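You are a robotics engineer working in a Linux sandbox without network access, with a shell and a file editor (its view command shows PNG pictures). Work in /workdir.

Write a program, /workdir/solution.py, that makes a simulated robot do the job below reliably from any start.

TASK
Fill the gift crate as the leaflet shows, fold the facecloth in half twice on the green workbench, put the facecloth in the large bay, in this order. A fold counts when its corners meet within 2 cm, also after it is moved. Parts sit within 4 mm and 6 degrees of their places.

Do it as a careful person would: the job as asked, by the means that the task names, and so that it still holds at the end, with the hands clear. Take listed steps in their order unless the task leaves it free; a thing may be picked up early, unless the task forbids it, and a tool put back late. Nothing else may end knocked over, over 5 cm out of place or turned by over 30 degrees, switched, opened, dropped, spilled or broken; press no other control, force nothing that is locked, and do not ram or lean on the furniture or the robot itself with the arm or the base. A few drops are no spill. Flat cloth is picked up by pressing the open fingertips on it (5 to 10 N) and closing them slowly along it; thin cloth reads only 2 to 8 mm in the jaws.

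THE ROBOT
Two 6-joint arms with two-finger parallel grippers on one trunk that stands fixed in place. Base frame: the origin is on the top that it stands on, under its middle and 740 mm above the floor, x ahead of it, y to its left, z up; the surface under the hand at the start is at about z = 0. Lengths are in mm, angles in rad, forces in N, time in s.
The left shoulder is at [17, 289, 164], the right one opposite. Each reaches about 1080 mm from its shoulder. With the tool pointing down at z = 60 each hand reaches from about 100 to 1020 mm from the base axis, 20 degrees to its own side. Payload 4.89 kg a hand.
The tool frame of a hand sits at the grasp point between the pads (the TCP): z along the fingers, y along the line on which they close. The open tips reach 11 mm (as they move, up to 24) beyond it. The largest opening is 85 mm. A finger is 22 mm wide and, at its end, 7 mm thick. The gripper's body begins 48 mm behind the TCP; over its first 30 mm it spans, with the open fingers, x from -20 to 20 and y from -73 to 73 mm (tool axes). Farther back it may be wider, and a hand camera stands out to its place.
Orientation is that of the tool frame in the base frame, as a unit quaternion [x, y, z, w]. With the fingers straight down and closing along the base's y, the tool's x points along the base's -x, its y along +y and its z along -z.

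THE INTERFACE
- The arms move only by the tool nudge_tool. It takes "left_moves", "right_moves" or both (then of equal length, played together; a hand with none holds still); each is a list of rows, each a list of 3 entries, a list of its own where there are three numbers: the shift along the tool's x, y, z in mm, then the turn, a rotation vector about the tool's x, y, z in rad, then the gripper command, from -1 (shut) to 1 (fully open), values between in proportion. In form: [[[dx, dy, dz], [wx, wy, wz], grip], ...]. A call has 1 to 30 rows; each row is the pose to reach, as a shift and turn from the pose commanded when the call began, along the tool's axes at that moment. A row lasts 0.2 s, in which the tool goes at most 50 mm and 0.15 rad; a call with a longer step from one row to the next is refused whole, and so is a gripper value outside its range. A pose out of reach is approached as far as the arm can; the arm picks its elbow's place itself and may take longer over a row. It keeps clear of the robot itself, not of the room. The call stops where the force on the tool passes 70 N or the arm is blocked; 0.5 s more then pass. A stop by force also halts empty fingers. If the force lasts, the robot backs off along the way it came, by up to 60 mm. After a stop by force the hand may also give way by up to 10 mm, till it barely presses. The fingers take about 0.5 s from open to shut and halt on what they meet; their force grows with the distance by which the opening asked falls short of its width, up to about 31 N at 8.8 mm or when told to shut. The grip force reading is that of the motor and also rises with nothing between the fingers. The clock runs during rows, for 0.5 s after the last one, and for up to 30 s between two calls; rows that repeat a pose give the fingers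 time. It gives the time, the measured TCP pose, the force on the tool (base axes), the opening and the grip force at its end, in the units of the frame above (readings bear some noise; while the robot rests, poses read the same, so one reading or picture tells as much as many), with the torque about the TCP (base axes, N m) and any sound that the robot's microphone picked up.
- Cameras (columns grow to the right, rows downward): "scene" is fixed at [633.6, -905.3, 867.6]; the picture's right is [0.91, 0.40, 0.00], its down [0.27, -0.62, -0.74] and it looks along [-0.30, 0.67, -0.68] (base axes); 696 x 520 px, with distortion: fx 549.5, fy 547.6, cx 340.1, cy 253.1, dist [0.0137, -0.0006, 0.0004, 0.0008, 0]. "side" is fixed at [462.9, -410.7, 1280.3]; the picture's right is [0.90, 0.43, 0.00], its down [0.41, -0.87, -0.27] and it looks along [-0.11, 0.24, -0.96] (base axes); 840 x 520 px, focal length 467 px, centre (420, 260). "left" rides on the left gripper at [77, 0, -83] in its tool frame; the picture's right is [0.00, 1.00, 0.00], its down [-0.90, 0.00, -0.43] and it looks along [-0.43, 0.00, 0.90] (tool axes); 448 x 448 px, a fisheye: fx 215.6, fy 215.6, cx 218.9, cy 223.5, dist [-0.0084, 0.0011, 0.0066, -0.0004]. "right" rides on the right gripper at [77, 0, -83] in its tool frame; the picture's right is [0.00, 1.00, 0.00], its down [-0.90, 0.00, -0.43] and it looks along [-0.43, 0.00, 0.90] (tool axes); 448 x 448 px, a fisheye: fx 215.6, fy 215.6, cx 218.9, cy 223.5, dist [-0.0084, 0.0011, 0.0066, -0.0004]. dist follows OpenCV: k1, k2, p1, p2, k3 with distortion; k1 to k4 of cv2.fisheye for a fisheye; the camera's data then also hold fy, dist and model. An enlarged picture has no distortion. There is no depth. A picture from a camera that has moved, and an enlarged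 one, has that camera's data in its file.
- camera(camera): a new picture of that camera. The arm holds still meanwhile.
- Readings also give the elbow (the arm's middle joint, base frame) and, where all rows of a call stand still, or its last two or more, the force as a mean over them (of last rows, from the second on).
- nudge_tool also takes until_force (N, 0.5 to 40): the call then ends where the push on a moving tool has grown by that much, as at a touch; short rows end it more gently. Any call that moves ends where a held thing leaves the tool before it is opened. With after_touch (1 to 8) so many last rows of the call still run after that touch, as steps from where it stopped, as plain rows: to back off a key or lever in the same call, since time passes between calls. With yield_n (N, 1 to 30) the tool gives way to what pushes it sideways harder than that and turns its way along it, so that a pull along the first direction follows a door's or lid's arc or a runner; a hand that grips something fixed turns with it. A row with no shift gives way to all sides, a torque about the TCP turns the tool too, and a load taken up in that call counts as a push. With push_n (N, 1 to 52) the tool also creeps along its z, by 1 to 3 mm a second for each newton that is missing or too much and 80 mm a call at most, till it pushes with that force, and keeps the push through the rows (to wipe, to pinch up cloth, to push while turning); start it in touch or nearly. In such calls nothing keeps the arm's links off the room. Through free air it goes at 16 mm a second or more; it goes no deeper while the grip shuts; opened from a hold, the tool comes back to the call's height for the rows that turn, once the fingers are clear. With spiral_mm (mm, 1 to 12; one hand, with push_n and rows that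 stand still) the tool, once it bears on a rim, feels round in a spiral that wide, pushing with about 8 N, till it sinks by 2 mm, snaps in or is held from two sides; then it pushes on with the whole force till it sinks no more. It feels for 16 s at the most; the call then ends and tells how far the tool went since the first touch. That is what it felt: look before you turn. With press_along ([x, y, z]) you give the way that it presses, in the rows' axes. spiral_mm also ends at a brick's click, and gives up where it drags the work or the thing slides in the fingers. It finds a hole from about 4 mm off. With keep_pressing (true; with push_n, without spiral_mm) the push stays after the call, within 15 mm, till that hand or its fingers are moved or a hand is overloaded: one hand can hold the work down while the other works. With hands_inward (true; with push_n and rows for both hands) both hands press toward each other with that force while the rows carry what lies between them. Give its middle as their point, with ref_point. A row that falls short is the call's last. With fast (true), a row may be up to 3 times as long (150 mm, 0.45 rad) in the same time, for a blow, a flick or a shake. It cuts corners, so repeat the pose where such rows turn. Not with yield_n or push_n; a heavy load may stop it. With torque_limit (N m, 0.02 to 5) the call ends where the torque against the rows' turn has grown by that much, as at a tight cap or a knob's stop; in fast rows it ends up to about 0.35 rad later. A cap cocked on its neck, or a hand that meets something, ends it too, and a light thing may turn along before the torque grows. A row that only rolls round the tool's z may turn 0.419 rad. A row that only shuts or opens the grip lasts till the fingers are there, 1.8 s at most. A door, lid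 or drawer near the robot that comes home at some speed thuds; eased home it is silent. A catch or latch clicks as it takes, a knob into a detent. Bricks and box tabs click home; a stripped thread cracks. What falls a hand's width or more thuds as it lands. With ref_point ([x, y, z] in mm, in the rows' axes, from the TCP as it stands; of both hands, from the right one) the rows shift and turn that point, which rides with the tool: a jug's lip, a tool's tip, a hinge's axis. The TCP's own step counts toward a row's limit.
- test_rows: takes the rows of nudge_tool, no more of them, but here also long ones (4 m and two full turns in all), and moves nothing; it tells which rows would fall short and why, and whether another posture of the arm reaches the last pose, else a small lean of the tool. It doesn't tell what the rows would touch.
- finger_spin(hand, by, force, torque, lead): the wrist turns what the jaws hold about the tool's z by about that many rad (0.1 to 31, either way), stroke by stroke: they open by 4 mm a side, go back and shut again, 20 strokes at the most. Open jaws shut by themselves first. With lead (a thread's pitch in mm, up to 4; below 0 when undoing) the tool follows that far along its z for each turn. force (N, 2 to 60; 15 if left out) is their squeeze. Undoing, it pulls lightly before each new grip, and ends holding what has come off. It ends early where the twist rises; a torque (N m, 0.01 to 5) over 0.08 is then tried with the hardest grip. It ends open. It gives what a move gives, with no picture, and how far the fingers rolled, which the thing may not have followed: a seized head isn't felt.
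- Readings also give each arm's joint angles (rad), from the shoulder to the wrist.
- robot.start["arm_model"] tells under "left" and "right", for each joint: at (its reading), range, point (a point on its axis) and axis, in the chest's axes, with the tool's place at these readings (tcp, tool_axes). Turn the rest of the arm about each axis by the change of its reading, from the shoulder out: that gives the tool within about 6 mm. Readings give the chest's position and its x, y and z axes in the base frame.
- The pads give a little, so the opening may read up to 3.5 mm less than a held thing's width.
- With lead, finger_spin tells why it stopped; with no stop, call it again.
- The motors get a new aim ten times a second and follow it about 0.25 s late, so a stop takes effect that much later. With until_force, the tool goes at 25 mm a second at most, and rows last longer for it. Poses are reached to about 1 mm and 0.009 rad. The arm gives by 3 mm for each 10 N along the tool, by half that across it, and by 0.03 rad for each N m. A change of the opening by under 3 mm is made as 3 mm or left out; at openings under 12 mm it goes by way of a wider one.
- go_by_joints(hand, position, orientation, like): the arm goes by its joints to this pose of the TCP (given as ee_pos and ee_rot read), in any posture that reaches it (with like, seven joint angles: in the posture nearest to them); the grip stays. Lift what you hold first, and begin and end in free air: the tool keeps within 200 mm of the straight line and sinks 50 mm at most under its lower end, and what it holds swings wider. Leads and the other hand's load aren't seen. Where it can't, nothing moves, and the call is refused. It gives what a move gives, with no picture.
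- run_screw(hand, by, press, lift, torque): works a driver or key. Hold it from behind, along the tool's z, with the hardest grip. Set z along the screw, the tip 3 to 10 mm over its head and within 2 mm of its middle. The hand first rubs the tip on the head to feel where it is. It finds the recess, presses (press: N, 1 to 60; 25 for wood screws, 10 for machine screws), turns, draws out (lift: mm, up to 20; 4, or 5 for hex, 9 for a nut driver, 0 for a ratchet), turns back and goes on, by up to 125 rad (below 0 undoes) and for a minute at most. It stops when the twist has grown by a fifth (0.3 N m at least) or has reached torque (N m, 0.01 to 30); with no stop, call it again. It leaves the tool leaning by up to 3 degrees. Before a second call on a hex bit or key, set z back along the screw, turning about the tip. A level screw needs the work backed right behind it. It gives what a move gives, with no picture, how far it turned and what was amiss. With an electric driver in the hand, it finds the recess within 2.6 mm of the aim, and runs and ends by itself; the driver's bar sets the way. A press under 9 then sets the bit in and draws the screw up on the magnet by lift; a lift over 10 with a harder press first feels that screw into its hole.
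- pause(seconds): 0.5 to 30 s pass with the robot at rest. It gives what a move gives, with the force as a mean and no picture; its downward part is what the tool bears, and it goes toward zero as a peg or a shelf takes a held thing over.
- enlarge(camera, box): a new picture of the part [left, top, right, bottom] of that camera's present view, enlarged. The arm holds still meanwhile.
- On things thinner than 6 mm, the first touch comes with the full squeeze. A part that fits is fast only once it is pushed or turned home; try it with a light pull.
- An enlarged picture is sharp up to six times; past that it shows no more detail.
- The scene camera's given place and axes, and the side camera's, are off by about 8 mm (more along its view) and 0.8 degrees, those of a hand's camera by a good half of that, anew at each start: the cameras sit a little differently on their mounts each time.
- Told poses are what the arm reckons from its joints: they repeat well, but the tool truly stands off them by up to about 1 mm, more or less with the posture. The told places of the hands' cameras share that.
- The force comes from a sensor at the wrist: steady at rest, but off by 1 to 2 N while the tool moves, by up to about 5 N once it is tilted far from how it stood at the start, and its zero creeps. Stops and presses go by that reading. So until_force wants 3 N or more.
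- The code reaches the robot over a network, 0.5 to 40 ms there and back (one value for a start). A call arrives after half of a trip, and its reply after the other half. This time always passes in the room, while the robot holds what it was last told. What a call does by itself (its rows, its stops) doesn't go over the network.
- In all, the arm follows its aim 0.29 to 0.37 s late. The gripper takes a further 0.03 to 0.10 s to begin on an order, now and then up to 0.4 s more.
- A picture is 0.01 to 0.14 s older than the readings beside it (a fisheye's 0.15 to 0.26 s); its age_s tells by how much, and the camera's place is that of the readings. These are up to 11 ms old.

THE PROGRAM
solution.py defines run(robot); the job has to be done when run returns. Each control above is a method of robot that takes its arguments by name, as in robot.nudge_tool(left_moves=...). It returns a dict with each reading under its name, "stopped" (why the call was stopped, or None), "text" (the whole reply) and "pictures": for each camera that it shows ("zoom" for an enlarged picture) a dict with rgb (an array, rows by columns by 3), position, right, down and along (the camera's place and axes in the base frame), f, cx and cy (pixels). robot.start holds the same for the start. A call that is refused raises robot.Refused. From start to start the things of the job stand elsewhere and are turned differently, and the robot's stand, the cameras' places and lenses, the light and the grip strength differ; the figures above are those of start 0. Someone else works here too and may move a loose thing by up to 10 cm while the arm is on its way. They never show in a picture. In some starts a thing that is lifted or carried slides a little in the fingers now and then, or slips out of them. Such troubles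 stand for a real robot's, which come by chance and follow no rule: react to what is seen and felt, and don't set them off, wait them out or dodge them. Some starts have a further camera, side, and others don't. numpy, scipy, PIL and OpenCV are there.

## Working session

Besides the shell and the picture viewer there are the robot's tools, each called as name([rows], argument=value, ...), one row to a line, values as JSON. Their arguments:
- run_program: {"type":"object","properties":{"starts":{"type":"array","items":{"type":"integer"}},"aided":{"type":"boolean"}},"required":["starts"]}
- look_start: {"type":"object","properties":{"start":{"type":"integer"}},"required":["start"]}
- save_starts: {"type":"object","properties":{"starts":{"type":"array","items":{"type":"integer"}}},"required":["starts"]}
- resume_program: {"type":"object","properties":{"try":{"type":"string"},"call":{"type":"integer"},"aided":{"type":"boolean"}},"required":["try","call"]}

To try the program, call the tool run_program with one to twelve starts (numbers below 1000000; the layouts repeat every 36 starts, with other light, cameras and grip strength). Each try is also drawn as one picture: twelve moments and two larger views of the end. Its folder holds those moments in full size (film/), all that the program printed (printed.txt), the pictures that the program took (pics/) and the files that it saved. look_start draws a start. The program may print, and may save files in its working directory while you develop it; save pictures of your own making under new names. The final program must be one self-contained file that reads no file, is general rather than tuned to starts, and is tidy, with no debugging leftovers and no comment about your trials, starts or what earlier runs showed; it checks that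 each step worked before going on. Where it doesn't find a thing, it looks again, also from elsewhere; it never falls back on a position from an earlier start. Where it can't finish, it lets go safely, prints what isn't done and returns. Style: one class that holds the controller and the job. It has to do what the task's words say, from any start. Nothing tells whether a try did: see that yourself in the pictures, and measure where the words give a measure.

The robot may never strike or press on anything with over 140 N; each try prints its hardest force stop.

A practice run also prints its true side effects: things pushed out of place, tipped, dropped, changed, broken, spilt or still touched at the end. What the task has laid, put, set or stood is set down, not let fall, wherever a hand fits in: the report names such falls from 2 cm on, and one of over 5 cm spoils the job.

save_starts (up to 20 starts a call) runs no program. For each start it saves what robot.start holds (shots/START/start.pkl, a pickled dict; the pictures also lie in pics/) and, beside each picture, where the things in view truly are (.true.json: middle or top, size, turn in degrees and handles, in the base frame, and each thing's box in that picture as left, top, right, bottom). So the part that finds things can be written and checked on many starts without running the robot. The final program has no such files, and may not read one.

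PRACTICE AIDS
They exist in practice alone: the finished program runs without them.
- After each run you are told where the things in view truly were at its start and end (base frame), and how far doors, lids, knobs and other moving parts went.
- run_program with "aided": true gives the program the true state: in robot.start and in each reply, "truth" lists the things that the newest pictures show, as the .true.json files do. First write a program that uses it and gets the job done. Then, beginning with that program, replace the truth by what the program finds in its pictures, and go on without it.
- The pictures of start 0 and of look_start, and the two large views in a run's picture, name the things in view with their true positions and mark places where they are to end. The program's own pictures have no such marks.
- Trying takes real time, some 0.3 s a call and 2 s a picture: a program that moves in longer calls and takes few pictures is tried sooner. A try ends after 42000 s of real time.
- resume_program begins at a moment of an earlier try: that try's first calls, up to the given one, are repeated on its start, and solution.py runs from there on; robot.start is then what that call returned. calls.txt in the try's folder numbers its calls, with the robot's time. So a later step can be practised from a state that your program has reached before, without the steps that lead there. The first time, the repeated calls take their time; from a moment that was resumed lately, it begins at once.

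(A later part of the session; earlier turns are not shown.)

```bash
cd /workdir; cat parts/27_find.py parts/30_scene.py
```

```text
    # ------------------------------------------------------------------ finding things

    def evidence(self, views, points, colour):
        """How well points match a colour, as a mean over the views; nan where none shows them."""
        total, count = 0.0, 0.0
        for view in views:
            seen = self.visible(view, points)
            total = total + seen * self.sample(self.shade(view, colour), self.project(view, points))
            count = count + seen
        return np.where(count > 0, total / np.maximum(count, 1), np.nan)

    def search_level(self, kind, views, region, probes):
        """The best level pose of a large thing, by probes (points, colour, weight) on and around it."""
        places = np.array(list(itertools.product(np.arange(*region[0], 16.0), np.arange(*region[1], 16.0), [0.0])))
        found = []
        for yaw in np.arange(-0.6, 0.61, 0.1):
            axes = self.turn(UP * yaw)
            scores = sum(weight * np.nan_to_num(self.evidence(views, places[:, None] + points @ axes.T, colour), nan=0.4).mean(axis=1)
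                         for points, colour, weight in probes)
            found.append((scores.max(), self.thing(kind, places[scores.argmax()], axes)))
        found.sort(key=lambda entry: -entry[0])
        return max((self.fit(thing, views, 24.0, SLACK_COARSE) for _, thing in found[:3]), key=lambda thing: thing["support"])

    def find_crate(self, views):
        ring = np.array([[x, y, 0.0] for x in np.linspace(-1, 1, 5) for y in np.linspace(-1, 1, 5) if max(abs(x), abs(y)) == 1])
        probes = [(ring * 113.0 + UP * 40.0, "wood", 1.0), (ring * 60.0, "wood", 0.5), (ring * 145.0 + UP * 30.0, "wood", -1.0)]
        return self.search_level("crate", views, ((330.0, 720.0), (-330.0, 260.0)), probes)

    def find_leaflet(self, views):
        (front, _), (back, top) = LEAFLET_FACE
        across, rise = np.linspace(-195.0, 195.0, 9), np.linspace(0.03, 0.95, 5)

        def face(spots):
            return np.array([[front + (back - front) * share, y, top * share] for y, share in spots])

        inside = face([(y, share) for y in across for share in rise[[0, -1]]] + [(y, share) for y in across[[0, -1]] for share in rise])
        beside = face([(y, share) for y in (-230.0, 230.0) for share in rise / 2])
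        before = np.array([[front + 14.0, y, 0.0] for y in across])
        probes = [(inside, "white", 1.0), (inside, "bench", -1.0), (beside, "bench", 0.7), (before, "bench", 0.7)]
        return self.search_level("leaflet", views, ((60.0, 400.0), (-330.0, 260.0)), probes)

    def blobs(self, view, colour, least, most):
        """Patches of a colour over the bench, of an area between these: their pixels, the largest first."""
        mask = cv2.morphologyEx((self.shade(view, colour) > 0.5).astype(np.uint8), cv2.MORPH_CLOSE, np.ones((3, 3)))
        count, labels, stats, _ = cv2.connectedComponentsWithStats(mask)
        found = []
        for label in sorted(range(1, count), key=lambda label: -stats[label, 4])[:12]:
            pixels = np.argwhere(labels == label)[:, ::-1]
            point = self.on_level(view, pixels.mean(axis=0), 25.0)
            area = len(pixels) * ((point - self.eye(view)[0]) @ view["axes"][:, 2] / view["f"][0])**2
            if least < area < most and 80.0 < point[0] < 860.0 and abs(point[1]) < 780.0:
                found.append(pixels)
        return found

    def overlap(self, thing, views):
        """How well a thing's colours fill its outlines and stop at them, from -1 to 1."""
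        inside, around = [], []
        for view in views:
            for points, colour in self.shape(thing["kind"]):
                middle = points.mean(axis=0)
                own, normals = self.silhouette(view, thing, points)
                own, normals = (values[self.visible(view, self.placed(thing, own))] for values in (own, normals))
                if len(own):
                    shade = self.shade(view, colour)
                    inside.append(self.sample(shade, self.project(view, self.placed(thing, middle + 0.7 * (own - middle)))))
                    if colour != "white":
                        around.append(self.sample(shade, self.project(view, self.placed(thing, own)) + 4.0 * normals))
        if not around:
            return -1.0
        return float(np.concatenate(inside).mean() - np.concatenate(around).mean())

    def find_bottle(self, kind, views):
        """The bottle of a colour, standing or lying; None if the views don't show it."""
        radius, shoulder, _, _, height = BOTTLES[kind]
        standing, lying = [], []
        for view in views:
            for pixels in self.blobs(view, kind, 100.0, 9000.0)[:3]:
                for z, flip in itertools.product(np.linspace(0.0, shoulder + 8.0, 6), (0.0, np.pi)):
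                    place = self.on_level(view, pixels.mean(axis=0), z + flip / np.pi * (height - shoulder))
                    standing.append(self.thing(kind, [*place[:2], height / 2 + 3.0], self.turn([flip, 0.0, 0.0])))
                for yaw, z in itertools.product(np.arange(0.0, 2 * np.pi, np.pi / 8), (radius + 3.0, radius + CRATE_RIM)):
                    axes = self.turn(UP * yaw) @ self.turn([0.0, np.pi / 2, 0.0])
                    place = self.on_level(view, pixels.mean(axis=0), z) + axes[:, 2] * (height - shoulder) * 0.4
                    lying.append(self.thing(kind, place, axes))
        fits = [self.fit(guess, views, 12.0) for guesses in (standing, lying)
                for guess in sorted(guesses, key=lambda guess: -self.overlap(guess, views))[:4]]
        return max((thing for thing in fits if thing["support"] > 0.45 and self.rests(thing)),
                   key=lambda thing: thing["support"] + 0.5 * self.overlap(thing, views), default=None)

    def rests(self, thing):
        """Whether a part could be where it seems to be: on the bench, and not just drawn on the leaflet."""
        return (-12.0 < self.corners(thing)[:, 2].min() < CRATE_RIM + 15.0 and self.bench_room(thing["place"]) > -10.0
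                and not self.inside(self.things["leaflet"], thing["place"] * [1.0, 1.0, 0.0] + UP * 20.0, -2.0))

    def settled(self, thing, views, reach):
        """A loose part fitted freely or as resting squarely on the bench or the board, whichever the views bear out."""
        thing = self.slid(self.fit(thing, views, reach, SLACK_NEAR), views)
        up = thing["axes"][2]
        if thing["kind"] in BOTTLES and abs(up[2]) < 0.7:
            square = self.unit(up * [1.0, 1.0, 0.0])
        else:
            square = np.sign(up) * (np.abs(up) == np.abs(up).max())
        squared = dict(thing, axes=self.turn(np.cross(thing["axes"] @ square, UP)) @ thing["axes"])
        lowest = self.corners(squared)[:, 2].min()
        fits = [self.fit(dict(squared, place=thing["place"] + UP * (z - lowest)), views, reach, SLACK_RESTING)
                for z in np.linspace(0.0, BOARD_TOP, 3)]
        best = max(fits, key=lambda thing: thing["support"])
        free = max((self.fit(guess, views, reach, SLACK_NEAR) for guess in (thing, best)), key=lambda thing: thing["support"])
        return free if free["support"] > best["support"] + 0.06 and self.corners(free)[:, 2].min() > -3.0 else best

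    def slid(self, thing, views):
        """A long divider shifted along itself to where the views show its ends; any other thing as it is."""
        if thing["kind"] != "long":
            return thing
        length, _, height = DIVIDERS["long"]
        along = np.arange(-220.0, 220.5, 1.0)
        lines = self.placed(thing, [[[x, 0.0, z] for x in along] for z in (3.0 - height, height - 3.0)])
        brown = np.nan_to_num(self.evidence(views, lines, "brown").min(axis=0) - 0.4)
        shifts = np.arange(-70.0, 70.5, 1.0)
        beyond = np.abs(along - shifts[:, None]) - length
        scores = (-np.sign(beyond) * (np.abs(beyond) < 25.0)) @ brown - 0.03 * np.abs(shifts)
        return dict(thing, place=self.placed(thing, [shifts[scores.argmax()], 0.0, 0.0]))

    def divider_guesses(self, views):
        """Standing and lying dividers wherever the views agree on something brown."""
        grid = np.stack(np.meshgrid(np.arange(100.0, 820.0, 2.5), np.arange(-720.0, 420.0, 2.5), [0.0], indexing="ij"), axis=-1)[:, :, 0]
        maps = [np.nan_to_num(self.evidence(views, grid + UP * z, "brown")) for z in (6.0, 18.0, 25.0, 32.0)]
        guesses = []
        for footprint, height, tilt in ((np.mean(maps[1:], axis=0), 22.0, 0.0), (maps[0], 7.0, np.pi / 2)):
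            for threshold in (0.4, 0.7):
                labels, count = ndimage.label(ndimage.gaussian_filter(footprint, 0.7) > threshold, np.ones((3, 3)))
                for label in range(1, count + 1):
                    points = grid[labels == label, :2].astype(np.float32)
                    if len(points) < 10:
                        continue
                    middle, sides, angle = cv2.minAreaRect(points)
                    yaw = np.radians(angle) + (np.pi / 2 if sides[1] > sides[0] else 0.0)
                    if 25.0 < max(sides) < 300.0 and min(sides) < 70.0 and (min(sides) > 20.0 or not tilt):
                        kind = "long" if max(sides) > 100.0 else "short"
                        spare = max(DIVIDERS[kind][0] - max(sides) / 2 - 10.0, 0.0)
                        for slide, swing in itertools.product({-spare, 0.0, spare}, {0.0, tilt * (kind == "short")}):
                            guesses.append(self.thing(kind, np.r_[middle, height] + slide * self.heading(yaw),
                                                      self.turn(UP * (yaw + swing)) @ self.turn([tilt, 0.0, 0.0])))
        return guesses

    def find_dividers(self, views):
        """All dividers that the views show, the surest first."""
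        fits = [self.fit(guess, views, 9.0) for guess in self.divider_guesses(views) if self.overlap(guess, views) > 0.1]
        found = []
        for thing in sorted(fits, key=lambda thing: -thing["support"] - self.overlap(thing, views) - 0.3 * (thing["kind"] == "long")):
            sure = thing["support"] > 0.5 or thing["support"] + self.overlap(thing, views) > 1.0
            if sure and self.rests(thing) and not any(self.inside(other, thing["place"], 19.0) for other in found):
                found.append(thing)
        return found

    def inside(self, thing, point, margin):
        own = np.concatenate([points for points, _ in self.shape(thing["kind"])])
        local = (point - thing["place"]) @ thing["axes"]
        return bool(np.all((local > own.min(axis=0) - margin) & (local < own.max(axis=0) + margin)))

    # ------------------------------------------------------------------ knowing the scene

    def surface(self, kind):
        """Points all over a thing, in its own frame."""
        def grid(*spans):
            return np.array(list(itertools.product(*spans)))

        if kind == "crate":
            points = grid(np.linspace(-1.0, 1.0, 43), np.linspace(-1.0, 1.0, 44), (10.0, 25.0, CRATE_RIM)) * [*CRATE_HALF[:2], 1.0]
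            return points[np.any(np.abs(points[:, :2]) > np.array(CRATE_HALF[:2]) - 7.0, axis=1)]
        if kind == "leaflet":
            return np.array([[x, y, z] for x, z in np.linspace(*LEAFLET_FACE, 21) for y in np.linspace(-LEAFLET_HALF, LEAFLET_HALF, 29)])
        if kind in DIVIDERS:
            length, thickness, height = DIVIDERS[kind]
            return grid(np.linspace(-length, length, int(length / 3)), (-thickness, thickness), np.linspace(-height, height, 5))
        radius, shoulder, neck, cap_radius, height = BOTTLES[kind]
        levels = np.linspace(0.0, height, 14)
        return self.rings(zip(levels - height / 2, np.interp(levels, (shoulder, neck), (radius, cap_radius))))[::2]

    def note(self, name, thing):
        """Remember where a thing is, or with None that it is there no more."""
        if thing is None:
            self.things.pop(name, None)
            self.obstacles.pop(name, None)
            return
        self.things[name] = thing
        self.obstacles[name] = self.placed(thing, self.surface(thing["kind"]))
        if name == "crate":
            for step in self.seated:
                self.obstacles[step] = self.placed(self.goal(step), self.surface(step[0]))

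    def goal(self, step, lift=0.0):
        """A part at its place in the crate, or so much above it."""
        kind, x, y, yaw = step
        half_height = DIVIDERS[kind][2] if kind in DIVIDERS else BOTTLES[kind][4] / 2
        crate = self.things["crate"]
        return self.thing(kind, self.placed(crate, [x, y, CRATE_FLOOR + half_height + lift]), crate["axes"] @ self.turn(UP * yaw))

    @staticmethod
    def patch(middle, half_x, half_y):
        return np.array([[x, y, 0.0] for x in (-half_x, 0.0, half_x) for y in (-half_y, 0.0, half_y)]) + middle

    def levelled(self, thing):
        """A crate or leaflet set flat on the bench."""
        return dict(thing, place=thing["place"] * [1.0, 1.0, 0.0], axes=self.turn(UP * self.bearing(thing["axes"][:, 0])))

    def rim(self):
        return self.placed(self.things["crate"], self.patch(UP * CRATE_RIM, *CRATE_HALF[:2]))

    def widen_bench(self, view):
        """Add what a view shows of the green top to the known outline of the bench."""
        green = cv2.morphologyEx((self.shade(view, "bench") > 0.5).astype(np.uint8), cv2.MORPH_OPEN, np.ones((5, 5)))
        for contour in sorted(cv2.findContours(green, cv2.RETR_EXTERNAL, cv2.CHAIN_APPROX_SIMPLE)[0], key=cv2.contourArea)[-1:]:
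            points = self.on_level(view, contour[:, 0], 0.0)[:, :2]
            points = np.r_[self.bench, points[np.abs(points).max(axis=1) < 900.0]].astype(np.float32)
            self.bench = cv2.convexHull(points)[:, 0]

    def bench_room(self, points):
        """How far the outermost of these points lies inside the edge of the bench."""
        return min(cv2.pointPolygonTest(self.bench, point[:2], True) for point in np.atleast_2d(points).tolist())

    def overview(self):
        """Find crate and leaflet from high above, from one place after another."""
        for hand, eye in (("left", (490.0, 120.0)), ("left", (600.0, -20.0)), ("right", (520.0, -250.0)), ("left", (450.0, 300.0))):
            pose = self.pose(hand)
            self.go(hand, self.at(pose, max(pose[2], 430.0), pose[5]))
            self.travel(hand, self.over(hand, eye, 540.0, 0.0, 0.3), gap=FULL_GAP)
            view = self.look(hand)
            self.balance(view)
            self.widen_bench(view)
            for name, find in (("crate", self.find_crate), ("leaflet", self.find_leaflet)):
                if name not in self.things:
                    thing = find([view])
                    self.note(name, thing if thing["support"] > 0.45 else None)
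            if "crate" in self.things and "leaflet" in self.things:
                return
        raise RuntimeError("the crate and the leaflet were not both found")

    def find_crate_again(self, hand):
        eyes = [self.things["crate"]["place"] + [30.0, y, 560.0] for y in (0.0, -80.0, 80.0)]
        for view in self.look_from(hand, eyes, self.rim(), 170.0):
            crate = self.find_crate([view])
            if crate["support"] > 0.45:
                self.note("crate", crate)
                return
        self.note("crate", None)
        self.overview()

    def calibrate(self, hand):
        """Find how a hand's camera truly sits, from views of the crate that all have to agree."""
        side = 1.0 if hand == "left" else -1.0
        for _ in range(3):
            views = []
            for x, y, z, yaw in ((-30.0, 150.0, 470.0, 0.2), (70.0, -110.0, 430.0, -1.4), (20.0, 0.0, 270.0, -2.9),
                                 (10.0, 30.0, 260.0, -1.5), (0.0, 0.0, 265.0, 0.1), (10.0, 40.0, 330.0, 1.2)):
                eyes = [self.things["crate"]["place"] + [x + out, side * y, z + rise] for rise in (0.0, 50.0) for out in (0.0, 50.0)]
                views += self.look_from(hand, eyes, self.rim(), 25.0, [side * yaw, side * yaw * 0.8])
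            self.mount[hand] = np.zeros(6)
            crate = self.fit(self.levelled(self.things["crate"]), views, 20.0, SLACK_LEVEL, calibrate=hand)
            if len(views) > 3 and min(self.fit(crate, [view], 1.5, SLACK_LEVEL)["support"] for view in views) > 0.5:
                self.note("crate", crate)
                return
            self.mount[hand] = np.zeros(6)
            self.find_crate_again(hand)
        raise RuntimeError(f"the {hand} camera could not be checked against the crate")

    def measure_leaflet(self, hand):
        for reach in (20.0, None):
            leaflet = self.things["leaflet"]
            eyes = [self.placed(leaflet, [x, y, 560.0]) for x in (260.0, 340.0) for y in (0.0, 100.0, -100.0)]
            views = self.look_from(hand, eyes, self.corners(leaflet), 25.0 if reach else 130.0)
            leaflet = self.fit(leaflet, views, reach, SLACK_COARSE) if reach or not views else self.find_leaflet(views)
            if leaflet["support"] > 0.5:
                self.note("leaflet", self.levelled(self.fit(self.levelled(leaflet), views, 12.0, SLACK_LEVEL)))
                return

    def survey(self, everywhere=False):
        """Find the parts that are still loose: on the right of the crate, or all over the bench."""
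        crate = self.things["crate"]["place"]
        right = self.patch([470.0, crate[1] - 330.0, 20.0], 290.0, 230.0)
        stations = [("right", right, (360.0, -60.0)), ("right", right, (610.0, 70.0)), ("right", right, (560.0, -130.0))]
        if everywhere:
            middle = self.patch([500.0, crate[1], 20.0], 260.0, 260.0)
            stations += [("right", right, (420.0, 90.0)), ("right", middle, (460.0, -100.0)), ("left", middle, (620.0, 30.0)),
                         ("left", middle, (450.0, 130.0))]
        views = []
        for hand, points, (x, y) in stations:
            eyes = [[x + out, points[4, 1] + y - aside, z] for z in (540.0, 480.0) for aside in (0.0, 80.0) for out in (0.0, -60.0)]
            views += self.look_from(hand, eyes, points, 20.0)
        for view in views:
            self.widen_bench(view)
        for name in self.loose():
            self.note(name, None)
        wanted = [step[0] for step in STEPS if step not in self.seated]
        found = [self.find_bottle(kind, views) for kind in wanted if kind in BOTTLES]
        if any(kind in DIVIDERS for kind in wanted):
            found += [thing for thing in self.find_dividers(views)
                      if not any(self.inside(self.goal(step), thing["place"], 8.0) for step in self.seated)]
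        for number, thing in enumerate(found):
            if thing and thing["kind"] in wanted:
                wanted.remove(thing["kind"])
                self.note(f"{thing['kind']} {number}", self.settled(thing, views, 8.0))
        if wanted and not everywhere:
            self.survey(everywhere=True)

    def loose(self, kind=None):
        return [name for name, thing in self.things.items()
                if name not in ("crate", "leaflet") and kind in (None, thing["kind"])]
```

```bash
cd /workdir; sed -n 1,260p parts/35_parts.py
```

```text
    # ------------------------------------------------------------------ taking parts

    def grips(self, thing):
        """The ways to hold a part: place and axes of the tool in the part's frame, its width there, a merit."""
        kind, (x, y, z), ways = thing["kind"], np.eye(3), []
        if kind in DIVIDERS:
            length, thickness, height = DIVIDERS[kind]
            for sign in (1.0, -1.0):
                for along in (0.0, 50.0, -50.0, 92.0, -92.0) if kind == "long" else (0.0,):
                    ways.append((along * x + sign * (height - 22.0) * z, -sign * z, y, 2 * thickness, -abs(along) / 4))
                if kind == "long":
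                    ways += [(along * x + sign * (thickness + 0.4) * y, -sign * y, x, 11.0, -15.0) for along in (75.0, -75.0)]
                else:
                    for depth, swing in ((14.0, 0.0), (17.0, 0.3), (17.0, -0.3), (15.0, 0.55), (15.0, -0.55)):
                        way = -sign * self.turn(swing * y) @ z
                        ways.append((sign * (height - depth / 2) * z + depth / 2 * way, way, y, 2 * thickness, -8.0))
                    ways += [(aside * z - sign * (thickness - 0.7) * y, -sign * y, x, 2 * length, -15.0 - abs(aside) / 4) for aside in (0.0, 11.0, -11.0)]
                    ways.append((sign * (length - 20.0) * x, -sign * x, y, 2 * thickness, -15.0))
        else:
            radius, _, neck, cap_radius, height = BOTTLES[kind]
            for angle in np.arange(0.0, np.pi, np.pi / 8):
                across, tips = self.heading(angle), (height / 2 - min(height - neck - 0.5, 17.0)) * z
                ways += [(tips, -self.turn(swing * across) @ z, across, 2 * cap_radius, -20.0 * abs(swing)) for swing in (0.0, 0.4, -0.4)]
                ways.append(((18.0 - height / 2) * z, z, self.heading(angle), 2 * radius, -15.0))
            down = self.unit(-thing["axes"][2] * [1.0, 1.0, 0.0] + [1e-6, 0.0, 0.0])
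            for foot, swing in itertools.product((0.25, 0.15, 0.4), (0.0, 0.3, -0.3)):
                way = self.turn(swing * z) @ down
                ways.append(((foot - 0.5) * height * z + 8.0 * way, way, np.cross(z, way), 2 * radius,
                             -15.0 - 20.0 * abs(foot - 0.25) - 10.0 * abs(swing)))
        return [{"place": tips - self.tip_reach(width) * way, "axes": np.c_[np.cross(sign * across, way), sign * across, way],
                 "width": width, "merit": merit} for tips, way, across, width, merit in ways for sign in (1.0, -1.0)]

    def grip_pose(self, hand, thing, grip):
        return self.pose_of(hand, self.placed(thing, grip["place"]), thing["axes"] @ grip["axes"])

    def backed(self, pose, distance):
        return self.shifted(pose, -distance * self.axes(pose)[:, 2])

    def alike(self, pose, other):
        """Whether the fingers stand at the same places in two poses."""
        return np.abs(np.r_[pose[:3] - other[:3], 40.0 * (pose[3:5] - other[3:5]), 25.0 * self.wrap(pose[5] - other[5], 0.0, np.pi)]).max() < 8.0

    def lies_low(self, thing):
        return thing["kind"] in DIVIDERS and self.corners(thing)[:, 2].max() < 30.0

    def plan_pick(self, name):
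        """The best hand, grip and opening for a loose part, and how much room they leave."""
        thing, best = self.things[name], {"room": -1000.0, "merit": -np.inf}
        for hand, grip in itertools.product(HANDS[::-1], self.grips(thing)):
            pose = self.grip_pose(hand, thing, grip)
            ease = (grip["merit"] - 10.0 * np.linalg.norm(pose[3:5]) - 1.5 * abs(self.twist(hand, pose))
                    - np.linalg.norm(pose[:3] - self.base(hand)) / 50.0
                    - 8.0 * sum(self.alike(pose, other) for other in self.tried))
            if np.linalg.norm(pose[3:5]) > 0.75 or ease + 43.0 < best["merit"]:
                continue
            for spare in (10.0,) if self.lies_low(thing) else (24.0, 12.0):
                room = min(self.clearance(hand, self.backed(pose, back), grip["width"] + spare, (name,)) for back in (0.0, 40.0, 85.0))
                merit = ease + 3.0 * min(room, 8.0) + 0.3 * min(room, 30.0) + 0.4 * spare
                if merit > best["merit"]:
                    best = dict(grip, hand=hand, pose=pose, gap=grip["width"] + spare, room=room, merit=merit)
                if room > 8.0 or room < -100.0:
                    break
        return best

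    def pick(self, kind):
        """Look closely at a loose part of this kind, take it and lift it. Gives the hand that holds it."""
        if not self.loose(kind):
            self.survey()
        if not self.loose(kind):
            raise RuntimeError(f"the {NAMES[kind]} was not found")
        name = max(self.loose(kind), key=lambda name: self.plan_pick(name)["merit"])
        self.make_room_to_pick([name])
        plan, thing = self.plan_pick(name), self.things[name]
        if plan["room"] < -2.0:
            self.note(name, None)
            raise RuntimeError(f"there is no room to take the {NAMES[kind]}")
        hand = plan["hand"]
        pose = plan["pose"]
        self.tried.append(pose)
        level = 310.0 if kind == "long" else 250.0
        eyes = [np.r_[thing["place"][:2], level + rise] for rise in (0.0, 60.0)]
        views = self.look_from(hand, eyes, self.corners(thing), 35.0, [pose[5], pose[5] + 1.57, pose[5] - 1.57])
        for last in (False, True):
            if last:
                self.travel(hand, self.backed(self.grip_pose(hand, thing, plan), 85.0), gap=plan["gap"])
                views.append(self.look(hand, self.corners(thing), 30.0))
            if views:
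                thing = self.settled(thing, views, 8.0 if last else 12.0)
                if self.fit(thing, views[-1:], 4.0, SLACK_NEAR)["support"] < 0.45:
                    self.note(name, None)
                    self.survey()
                    raise RuntimeError(f"the {NAMES[kind]} is no longer where it was seen")
                self.note(name, thing)
        pose = self.grip_pose(hand, thing, plan)
        self.take(hand, thing, plan, pose)
        self.note(name, None)
        self.go(hand, self.shifted(self.pose(hand), UP * 25.0), step=8.0)
        self.go(hand, self.shifted(self.pose(hand), UP * 85.0), step=25.0)
        self.check_hold(hand)
        return hand

    def take(self, hand, thing, grip, pose):
        """Close in on a thing and shut the fingers on it."""
        self.go(hand, self.backed(pose, 34.0), step=25.0)
        if self.lies_low(thing):
            self.move(hand, self.backed(pose, -8.0), step=2.5, until_force=4.0)
            self.back_off(hand, 0.5)
            tips = self.backed(self.pose(hand), -self.tip_reach(grip["gap"]))[2]
            missed = tips > max(self.corners(thing)[:, 2].min(), BOARD_TOP) + 4.0
        else:
            missed = not self.move(hand, pose, step=5.0, until_force=5.0) and np.linalg.norm(self.pose(hand)[:3] - pose[:3]) > 5.0
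        if missed:
            raise RuntimeError(f"the fingers met something on their way to the {NAMES[thing['kind']]}")
        self.set_gap(hand, max(grip["width"] - 4.0, 0.0), rows=3)
        self.set_gap(hand, 0.0)
        if not grip["width"] - 4.5 < self.opening(hand) < grip["width"] + 3.0 or self.opening(hand) < 1.0:
            self.set_gap(hand, grip["gap"])
            raise RuntimeError(f"the fingers did not get the {NAMES[thing['kind']]}")
        place, axes = self.tool(hand)
        squared = self.turn(np.cross(axes.T @ thing["axes"] @ grip["axes"][:, 1], [0.0, 1.0, 0.0])) @ axes.T @ thing["axes"]
        pinch = (self.placed(thing, grip["place"]) - place) @ axes * [1.0, 0.0, 1.0]
        self.held[hand] = dict(self.thing(thing["kind"], pinch - squared @ grip["place"], squared), width=self.opening(hand))

    def back_off(self, hand, distance):
        """From a touch, back along the tool till it presses no more, and that much farther."""
        pressing = max(-np.dot(self.now[hand + "_force"], self.tool(hand)[1][:, 2]), 0.0)
        self.move(hand, self.backed(self.pose(hand), distance + min(0.03 * pressing, 1.0)))

    def check_hold(self, hand):
        held = self.held[hand]
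        if self.opening(hand) < max(held["width"] - 8.0, min(0.4 * held["width"], 1.2)):
            self.held[hand] = None
            raise RuntimeError(f"the {NAMES[held['kind']]} slipped out of the fingers")

    def carried(self, hand, pose=None):
        """The held thing in the base frame, with the tool where it is or at a pose."""
        place, axes = self.tool(hand) if pose is None else (pose[:3], self.axes(pose))
        held = self.held[hand]
        return dict(held, place=place + axes @ held["place"], axes=axes @ held["axes"])

    def note_carried(self, hand, thing):
        place, axes = self.tool(hand)
        self.held[hand].update(place=(thing["place"] - place) @ axes, axes=axes.T @ thing["axes"])

    def holding_pose(self, hand, place, axes):
        """The pose of the tool that brings its held thing to this place and these axes."""
        tool_axes = axes @ self.held[hand]["axes"].T
        return self.pose_of(hand, place - tool_axes @ self.held[hand]["place"], tool_axes)

    def let_go(self, hand, spare=14.0, back=70.0):
        self.gap[hand] = max(self.opening(hand) - 2.0, 0.0)
        self.set_gap(hand, min(self.opening(hand) + spare, FULL_GAP), rows=3)
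        self.held[hand] = None
        self.go(hand, self.backed(self.pose(hand), back), step=18.0)

    def set_down(self, hand):
        """Put the held part down, as it is held, on the nearest free place beside the crate."""
        pose, crate = self.pose(hand), self.things["crate"]["place"]
        height = pose[2] - self.corners(self.carried(hand))[:, 2].min() + BOARD_TOP
        places = [crate + [x, y, 0.0] for x in np.arange(-90.0, 91.0, 30.0) for y in np.arange(-340.0, -219.0, 30.0)]
        lows = [self.unwound(hand, self.at(place, height, pose[5] + turn, pose[3:5])) for place in places for turn in (0.0, 0.8, -0.8, 1.6)]
        low = max(lows, key=lambda low: min(self.clearance(hand, low, self.opening(hand) + 14.0), 25.0) - np.abs((low - pose) * [1, 1, 0, 0, 0, 150]).sum() / 100.0)
        self.travel(hand, self.shifted(low, UP * 100.0))
        self.go(hand, self.shifted(low, UP * 20.0), step=20.0)
        self.move(hand, self.shifted(low, -UP * (BOARD_TOP + 6.0)), step=3.0, until_force=4.0)
        thing = self.carried(hand)
        self.let_go(hand)
        self.note(f"{thing['kind']} {self.now['time_s']}", thing)

    # ------------------------------------------------------------------ turning a part upright

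    def plan_hand_over(self, giver):
        """Poses of both hands at which the other one can take the held part by its top."""
        taker, held, best = self.other(giver), self.held[giver], {"merit": -np.inf}
        grips = [grip for grip in self.grips(held) if grip["merit"] == 0.0]
        across = held["axes"].T[:, 1]
        if held["kind"] in BOTTLES:
            grips = sorted(grips, key=lambda grip: -abs(grip["axes"][:, 1] @ across))[:2]
        crate = self.things["crate"]["place"]
        leans = [(0.0, 0.0)] + [self.lean_to(self.heading(way), angle) for angle in (0.5, 0.8, 1.2, 1.57) for way in np.arange(8) * np.pi / 4]
        for z, x, grip, lean, yaw in itertools.product((200.0, 300.0), (40.0, -40.0), grips, leans, np.arange(8) * np.pi / 4):
            taking = self.unwound(taker, self.at(crate + [x, -40.0, z], None, yaw, lean))
            axes = self.axes(taking) @ grip["axes"].T
            giving = self.holding_pose(giver, taking[:3] - axes @ grip["place"], axes)
            ease = -z / 12.0 - sum(8.0 * (pose[3:5] @ pose[3:5]) + 2.0 * abs(self.twist(hand, pose))
                                   for hand, pose in ((giver, giving), (taker, taking)))
            if ease + 40.0 < best["merit"]:
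                continue
            room = min(self.clearance(giver, giving), self.clearance(taker, taking), self.clearance(taker, self.backed(taking, 90.0)))
            if room > 15.0:
                room = min(room, self.arms_apart({giver: giving, taker: taking}, 40.0, fingers=False))
                if room > 5.0 and min(room, 40.0) + ease > best["merit"]:
                    best = dict(grip, merit=min(room, 40.0) + ease, giving=giving, gap=grip["width"] + 30.0)
        return best

    def hand_over(self, giver):
        """Pass a part that was taken lying to the other hand, which takes it by its top."""
        taker, plan = self.other(giver), self.plan_hand_over(giver)
        if "giving" not in plan:
            raise RuntimeError("the hands cannot reach each other")
        self.park(taker)
        self.travel(giver, plan["giving"])
        self.check_hold(giver)
        self.travel(taker, self.backed(self.grip_pose(taker, self.carried(giver), plan), 110.0), gap=plan["gap"])
        self.fit_carried(giver, [self.look(hand, self.corners(self.carried(giver)), 25.0) for hand in HANDS])
        thing = self.carried(giver)
        self.take(taker, thing, plan, self.grip_pose(taker, thing, plan))
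        self.let_go(giver, 20.0, 90.0)
        self.check_hold(taker)
        self.park(giver)
        return taker

    # ------------------------------------------------------------------ seating parts

    def seating_pose(self, hand, step, way, lift=0.0):
        """The pose that holds the part at its place, or so much above it, in one of its alike ways round."""
        goal, held = self.goal(step, lift), self.held[hand]
        if step[0] in BOTTLES:
            across = self.bearing(held["axes"][1])
            axes = goal["axes"] @ self.turn(UP * ((0.0, np.pi, 0.5, np.pi - 0.5)[way] - across))
        else:
            axes = goal["axes"] @ np.diag([(1, 1, 1), (-1, -1, 1), (1, -1, -1), (-1, 1, -1)][way])
        return self.holding_pose(hand, goal["place"], axes)

    def plan_seating(self, hand, step):
        """The best way round for the held part; None if this hold allows none."""
        best = (-np.inf, None)
        for way in range(4):
            pose = self.seating_pose(hand, step, way)
            room = min(self.clearance(hand, self.shifted(pose, UP * lift), self.opening(hand) + 12.0, load=False) for lift in (0.0, 60.0, 120.0))
            merit = min(room, 6.0) - 2.0 * abs(self.twist(hand, pose)) - 3.0 * (way > 1)
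            if room > 0.5 and np.linalg.norm(pose[3:5]) < 0.8 and merit > best[0]:
                best = (merit, way)
        return best[1]

    def post_watcher(self, hand, step, way):
        """Bring the other hand to where its camera sees the crate and the part over it from the side."""
        watcher, place = self.other(hand), self.goal(step, 30.0)["place"]
        side = 1.0 if watcher == "left" else -1.0
        eyes = [place + 290.0 * self.heading(side * angle) + UP * height for height in (220.0, 290.0) for angle in (0.9, 1.15, 0.65, 1.45)]
        beside = [self.seating_pose(hand, step, way, lift) for lift in (0.0, 70.0, 150.0)]
        pose = self.vantage(watcher, eyes, np.r_[self.rim(), [place + UP * 60.0] * 6], beside=beside)
        if pose is None:
            raise RuntimeError("there is no place to watch the crate from")
        if np.abs((self.pose(watcher) - pose) * [1, 1, 1, 100, 100, 100]).max() > 5.0:
            self.travel(watcher, pose, gap=FULL_GAP)

    def aligned_views(self, hand, points):
        """Close views of both hands on these points, the other hand's made to agree with this one's on the crate."""
        lookers = (hand, self.other(hand))
        wide = [self.look(looker, self.rim(), 15.0) for looker in lookers]
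        crates = [self.fit(self.things["crate"], [view], 10.0, SLACK_COARSE) for view in wide]
        if min(crate["support"] for crate in crates) < 0.5:
            crates[1] = self.find_crate(wide[1:])
            crates[0] = self.fit(crates[1], wide[:1], 10.0, SLACK_COARSE)
            if min(crate["support"] for crate in crates) < 0.4:
                self.go(hand, self.shifted(self.pose(hand), UP * 100.0))
                self.park(hand)
                self.find_crate_again(self.other(hand))
```

```bash
cd /workdir; sed -n 260,500p parts/35_parts.py; cat parts/90_job.py parts/99_run.py
```

```text
                self.find_crate_again(self.other(hand))
                raise RuntimeError("the crate is no longer where it was seen")
        self.note("crate", crates[0])
        views = [self.look(looker, points, 12.0 + np.ptp(points, axis=0).max() / 14) for looker in lookers]
        swing = crates[0]["axes"] @ crates[1]["axes"].T
        shift = crates[0]["place"] - swing @ crates[1]["place"]
        views[1].update(place=shift + swing @ views[1]["place"], axes=swing @ views[1]["axes"],
                        tool=(shift + swing @ views[1]["tool"][0], swing @ views[1]["tool"][1]))
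        return views

    def fit_carried(self, hand, views):
        """Find the held part in views. Between the pads it can only slide and swing."""
        thing, (place, axes) = self.carried(hand), self.tool(hand)
        slack = (8.0, 3.0, 8.0, 0.001, 0.2, 0.01 if thing["kind"] == "long" else 0.001)
        fits = [self.fit(thing, views, 6.0, slack, frame=axes)]
        if fits[0]["support"] < 0.7:
            for sag, swing in itertools.product((0.0, 9.0), (0.0, 0.15, -0.15, 0.35, -0.35)):
                swung = self.turn(swing * axes[:, 1])
                guess = dict(thing, place=place + swung @ (thing["place"] - place) - sag * UP, axes=swung @ thing["axes"])
                fits.append(self.fit(guess, views, 12.0, slack, frame=axes))
        thing = max(fits, key=lambda thing: thing["support"] + 0.05 * (thing is fits[0]))
        thing = self.fit(self.slid(thing, views), views, 3.0, slack, frame=axes)
        if thing["support"] > 0.3:
            self.note_carried(hand, thing)
        return thing["support"] > 0.3

    def measure_carried(self, hand):
        """See how the held part stands to the crate."""
        self.check_hold(hand)
        if not self.fit_carried(hand, self.aligned_views(hand, self.corners(self.carried(hand)))):
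            raise RuntimeError(f"the {NAMES[self.held[hand]['kind']]} cannot be made out in the fingers")

    def seat(self, hand, step, way):
        """Line the held part up over its place, lower it to the crate's floor and let go."""
        kind, low = step[0], CRATE_RIM - CRATE_FLOOR + 4.0
        self.travel(hand, self.seating_pose(hand, step, way, 100.0 if kind in BOTTLES else 62.0))
        self.post_watcher(hand, step, way)
        self.measure_carried(hand)
        for attempt in range(4):
            for _ in range(3):
                goal = self.seating_pose(hand, step, way, low)
                self.go(hand, self.at(goal, max(goal[2] + 3.0, self.pose(hand)[2] - 5.0), goal[5], goal[3:5]), goal, step=15.0)
                if kind in BOTTLES and not attempt:
                    break
                self.go_exactly(hand, goal)
                self.measure_carried(hand)
                goal = self.seating_pose(hand, step, way, low)
                if np.abs(self.corners(self.carried(hand, goal)) - self.corners(self.carried(hand))).max() < 2.0:
                    break
            self.go_exactly(hand, goal)
            if self.lower(hand, step, way):
                break
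            self.withdraw(hand, step, way)
        else:
            raise RuntimeError(f"the {NAMES[kind]} does not go into its place")
        self.let_go(hand, 12.0, 100.0)

    def lower(self, hand, step, way):
        """Lower the part, a divider feeling for its slots; True if it reaches the crate's floor."""
        floor, across = self.seating_pose(hand, step, way)[2], self.tool(hand)[1][:, 1]
        unloaded = across @ self.now[hand + "_torque"]

        def sink(level, force, step):
            pose = self.pose(hand)
            return self.move(hand, self.at(pose, level, pose[5], pose[3:5]), step=step, until_force=force)

        for radius in (1.5, 1.5, 2.0, 2.0, 2.5, None) if step[0] in DIVIDERS else ():
            free = sink(floor + SLOT_TOP - CRATE_FLOOR - 4.5, 3.5, 1.2)
            if free and abs(across @ self.now[hand + "_torque"] - unloaded) < 0.12:
                break
            if radius is None:
                return False
            self.rub(hand, radius, 0.0 if free else 1.2, radius / 100.0 * (step[0] == "long"))
        sink(floor - 5.0, 6.0, 2.5)
        return self.pose(hand)[2] < floor + 2.5

    def rub(self, hand, radius, press, swing):
        """Press lightly and go round, then to and fro about the vertical: what finds its slot drops in and stays."""
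        pose = self.shifted(self.pose(hand), -press * UP)
        path = [self.shifted(pose, radius * min(1.0, angle / 4.0 + 0.2) * self.heading(angle)) for angle in np.linspace(0.0, 10.0, 16)]
        path += [pose + [0.0, 0.0, 0.0, 0.0, 0.0, swing * np.sin(angle)] for angle in np.linspace(0.0, 2 * np.pi, 11 if swing else 1)]
        self.move(hand, *path, pose)

    def withdraw(self, hand, step, way):
        """Set a part level that has not gone home, so that it does not jam, and lift it out."""
        self.measure_carried(hand)
        levels = np.sort(self.corners(self.carried(hand))[:, 2])
        lift = levels[3] - CRATE_FLOOR if step[0] in DIVIDERS else 0.0
        level, pose = self.seating_pose(hand, step, way, lift), self.pose(hand)
        self.go(hand, self.at(pose, max(level[2], pose[2]), pose[5], level[3:5]), step=4.0)
        pose = self.pose(hand)
        self.go(hand, self.at(pose, self.seating_pose(hand, step, way, CRATE_RIM + 5.0)[2], pose[5], pose[3:5]), step=8.0)
        self.measure_carried(hand)

    def in_place(self, hand, step):
        """Whether a part that has been let go is seen at its place."""
        goal = dict(self.goal(step), **{"hidden below": CRATE_RIM - 2.0})
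        views = self.aligned_views(hand, self.corners(goal))
        goal.update(self.goal(step))
        thing = self.fit(goal, views, 5.0, SLACK_NEAR)
        top = UP * (goal["place"][2] - CRATE_FLOOR - self.things["crate"]["place"][2])
        return thing["support"] > 0.3 and np.abs(self.placed(thing, top) - self.placed(goal, top)).max() < 3.5

    def bring(self, step, afresh):
        """Get a part into a hand that can hold it over its place; afresh, what is held is first set down. Gives that hand and its way round."""
        for hand in [hand for hand in HANDS if self.held[hand] and afresh]:
            self.set_down(hand)
        hand = next((hand for hand in HANDS if self.held[hand]), None) or self.pick(step[0])
        if self.plan_seating(hand, step) is None:
            hand = self.hand_over(hand)
        way = self.plan_seating(hand, step)
        if way is None:
            raise RuntimeError(f"the {NAMES[step[0]]} cannot be held over its place")
        return hand, way

    def fill(self, step):
        """Get one part into its place. If it slips out of the fingers over the crate, it may have dropped into that."""
        self.tried, seating = [], None
        for attempt in range(12):
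            try:
                if seating is None or self.held[seating]:
                    seating = None
                    seating, way = self.bring(step, attempt % 3 == 2)
                    self.seat(seating, step, way)
                hand, seating = seating, None
                if not self.in_place(hand, step):
                    raise RuntimeError(f"the {NAMES[step[0]]} is not seen in its place")
                self.seated.append(step)
                self.note("crate", self.things["crate"])
                return
            except RuntimeError as trouble:
                self.recover(trouble)
        raise RuntimeError(f"the {NAMES[step[0]]} is not in its place")

    def recover(self, trouble):
        """After a step that went wrong: see what the hands still hold, and lift them clear."""
        print("Trying again:", trouble)
        for hand in HANDS:
            try:
                if self.held[hand]:
                    self.check_hold(hand)
            except RuntimeError:
                pass
            pose = self.pose(hand)
            if pose[2] < 170.0:
                self.move(hand, self.backed(pose, 40.0), self.at(self.backed(pose, 40.0), 200.0, pose[5], pose[3:5]), step=20.0)

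    # ------------------------------------------------------------------ the leaflet

    def make_room(self, poses, hands=HANDS):
        """If the leaflet stands in the way of the arms at these poses, one of the hands slides it to the left."""
        leaflet, cloud = self.things["leaflet"], self.obstacles["leaflet"]
        arms = np.concatenate([self.arm_spheres(hand, pose, 50.0) for hand, pose in poses])
        shifts = sorted(itertools.product((0.0, 25.0, -25.0), np.arange(0.0, 260.0, 20.0), [0.0]), key=lambda shift: 2.0 * abs(shift[0]) + shift[1])
        for shift in (shift for shift in shifts if (cdist(arms[:, :3], cloud + shift) - arms[:, 3:]).min() > (14.0 if any(shift) else 0.0)):
            if not any(shift) or self.slide_leaflet(self.spot(leaflet) + shift, hands):
                return

    def make_room_to_pick(self, names):
        leaflet, rooms = self.things["leaflet"], [self.plan_pick(name)["room"] for name in names]
        self.note("leaflet", None)
        plans = [self.plan_pick(name) for name in names] if min(rooms, default=9.0) < 8.0 else []
        self.note("leaflet", leaflet)
        if any(room < min(plan["room"], 8.0) - 2.0 for room, plan in zip(rooms, plans)):
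            self.make_room([(plan["hand"], self.backed(plan["pose"], back)) for plan in plans if "pose" in plan for back in (0.0, 85.0)])

    def spot(self, thing):
        """Where a standing thing is on the bench and how it is turned."""
        return np.r_[thing["place"][:2], self.bearing(thing["axes"][:, 0])]

    def note_leaflet(self, spot):
        leaflet = self.things["leaflet"]
        self.note("leaflet", dict(leaflet, place=np.r_[spot[:2], leaflet["place"][2]], axes=self.turn(UP * spot[2])))
        return self.things["leaflet"]

    def leaflet_way(self, goal):
        """Spots that lead the leaflet to a goal while its foot keeps off all things and off the board beside the crate; None if there are none."""
        start = self.spot(self.things["leaflet"])
        others = [cloud[cloud[:, 2] < 45.0] for name, cloud in self.obstacles.items() if name != "leaflet"]
        others += [self.rings([(0.0, 76.0)]) + self.base(hand) * [1.0, 1.0, 0.0] for hand in HANDS]
        others = np.concatenate(others + [self.things["crate"]["place"] + np.linspace([-135.0, -150.0, 0.0], [-135.0, -410.0, 0.0], 14)])

        def room(spot):
            local = (others - [*spot[:2], 0.0]) @ self.turn(UP * spot[2])
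            return (np.abs(local[:, :2] - [6.0, 0.0]) - [LEAFLET_FACE[0][0], LEAFLET_HALF]).max(axis=1).min()

        wanted = min(room(start), room(self.leaflet_home), 8.0) - 2.0
        for via in ((start + goal) / 2, np.r_[goal[0], start[1], goal[2]], np.r_[start[0], goal[1], start[2]]):
            if all(room(spot) > wanted for end in (start, goal) for spot in np.linspace(via, end, 4)):
                return [start, via, goal]
        return None

    def slide_plans(self, way, hands):
        """Hands that can lead the leaflet along a way by its top edge, with their poses; the easiest first."""
        (front, foot), (back, top) = LEAFLET_FACE
        down = self.unit([front - back, 0.0, foot - top])
        normal, plans = np.cross(down, [0.0, 1.0, 0.0]), []
        for hand, y, swing, sign in itertools.product(hands, np.arange(-180.0, 181.0, 45.0), (0.0, 0.5, -0.5), (1.0, -1.0)):
            along = self.turn(swing * normal) @ down
            grip = {"place": np.array([back, y, top]) + 24.0 * (down - along), "axes": np.c_[np.cross(sign * normal, along), sign * normal, along]}
            poses, room = [], np.inf
            for spot in way[::-1]:
                poses.insert(0, self.grip_pose(hand, self.note_leaflet(spot), grip))
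                room = min(room, *(self.clearance(hand, self.backed(poses[0], distance), only_arm=True) for distance in (0.0, 80.0)))
            merit = (min(room, 22.0) - abs(y) / 60.0 - 4.0 * abs(swing) - max(abs(self.twist(hand, pose)) for pose in poses)
                     - max(np.linalg.norm(poses[0][:3] - self.base(hand)) - 450.0, 0.0) / 50.0)
            if room > 8.0 and np.ptp(poses, axis=0)[5] < np.pi:
                plans.append((merit, hand, poses))
        return [plan[1:] for plan in sorted(plans, key=lambda plan: -plan[0])]

    def slide_leaflet(self, goal, hands=HANDS):
        """Take the leaflet by its top edge and slide it over the bench to a spot. False if that cannot be done."""
        way = self.leaflet_way(goal)
        for hand, poses in self.slide_plans(way, hands)[:8] if way else ():
            self.park(self.other(hand))
            if self.plan_way(hand, self.backed(poses[0], 80.0), FULL_GAP)[0] < 2.0:
                continue
            self.travel(hand, self.backed(poses[0], 80.0), gap=50.0)
            self.go(hand, poses[0], step=15.0)
            self.set_gap(hand, 0.0, rows=6)
            if self.move(hand, *(self.shifted(pose, UP * 1.5) for pose in poses), poses[-1], step=10.0):
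                self.note_leaflet(goal)
            self.set_gap(hand, 40.0, rows=3)
            self.go(hand, self.backed(self.pose(hand), 80.0), step=20.0)
            self.measure_leaflet(hand)
            return True
        return False

    def leaflet_is_at(self, spot):
        return np.abs((self.spot(self.things["leaflet"]) - spot) / [22.0, 22.0, 0.15]).max() < 1.0

    def return_leaflet(self):
        for attempt in range(4):
            if self.leaflet_home is None or self.leaflet_is_at(self.leaflet_home):
                return
            if attempt == 3 or not self.slide_leaflet(self.leaflet_home):
                raise RuntimeError("the leaflet is not back at its place")

    # ------------------------------------------------------------------ the job

    def prepare(self):
        """Set the cameras right and learn where everything is."""
        for hand in HANDS:
            self.balance(self.as_view(self.start["pictures"][hand], hand))
        self.right_arms()
        self.overview()
        self.calibrate("left")
        self.measure_leaflet("left")
        self.leaflet_home = self.spot(self.things["leaflet"])
        reaches = ([-97.0, 100.0, 60.0], [20.0, 0.0, 190.0], [100.0, -250.0, 30.0], [60.0, -400.0, 30.0])
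        self.make_room([("right", self.at(self.things["crate"]["place"] + reach)) for reach in reaches], ["left"])
        self.park("left")
        self.calibrate("right")

    def fill_crate(self):
        self.survey()
        self.make_room_to_pick(self.loose())
        for step in STEPS:
            self.fill(step)

    def stow_cloth(self):
        """Fold the cloth and put it into the large bay; if it does not lie neatly there, it is folded anew."""
        self.make_room_to_fold()
        for allowed in (23.0, 25.0, 40.0, 40.0):
            corners = self.fold_cloth()
            try:
                if self.place_cloth(corners, allowed):
                    return
            except RuntimeError as trouble:
                print("Trying again:", trouble)
        raise RuntimeError("the facecloth does not lie folded in the large bay")

    def empty_hands(self):
        for hand in HANDS:
            if self.held[hand]:
                self.set_down(hand)
        if self.lane is not None:
            self.let_cloth_go()

    def park_both(self):
        for hand in HANDS:
            self.park(hand)

    def run(self):
        """Do the steps in their order as far as they can be done, tidy up and say what is left."""
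        steps = [("fill the crate", self.fill_crate), ("fold the facecloth and put it in the large bay", self.stow_cloth)]
        try:
            self.prepare()
            while steps:
                steps[0][1]()
                steps.pop(0)
        except RuntimeError as trouble:
            print("Stopped:", trouble)
        for tidy in (self.empty_hands, self.return_leaflet, self.park_both):
            try:
                tidy()
            except RuntimeError as trouble:
                print("While tidying up:", trouble)
        print("Not done: " + "; ".join(name for name, _ in steps) if steps else "The job is done.")


def run(robot):
    Job(robot).run()
```

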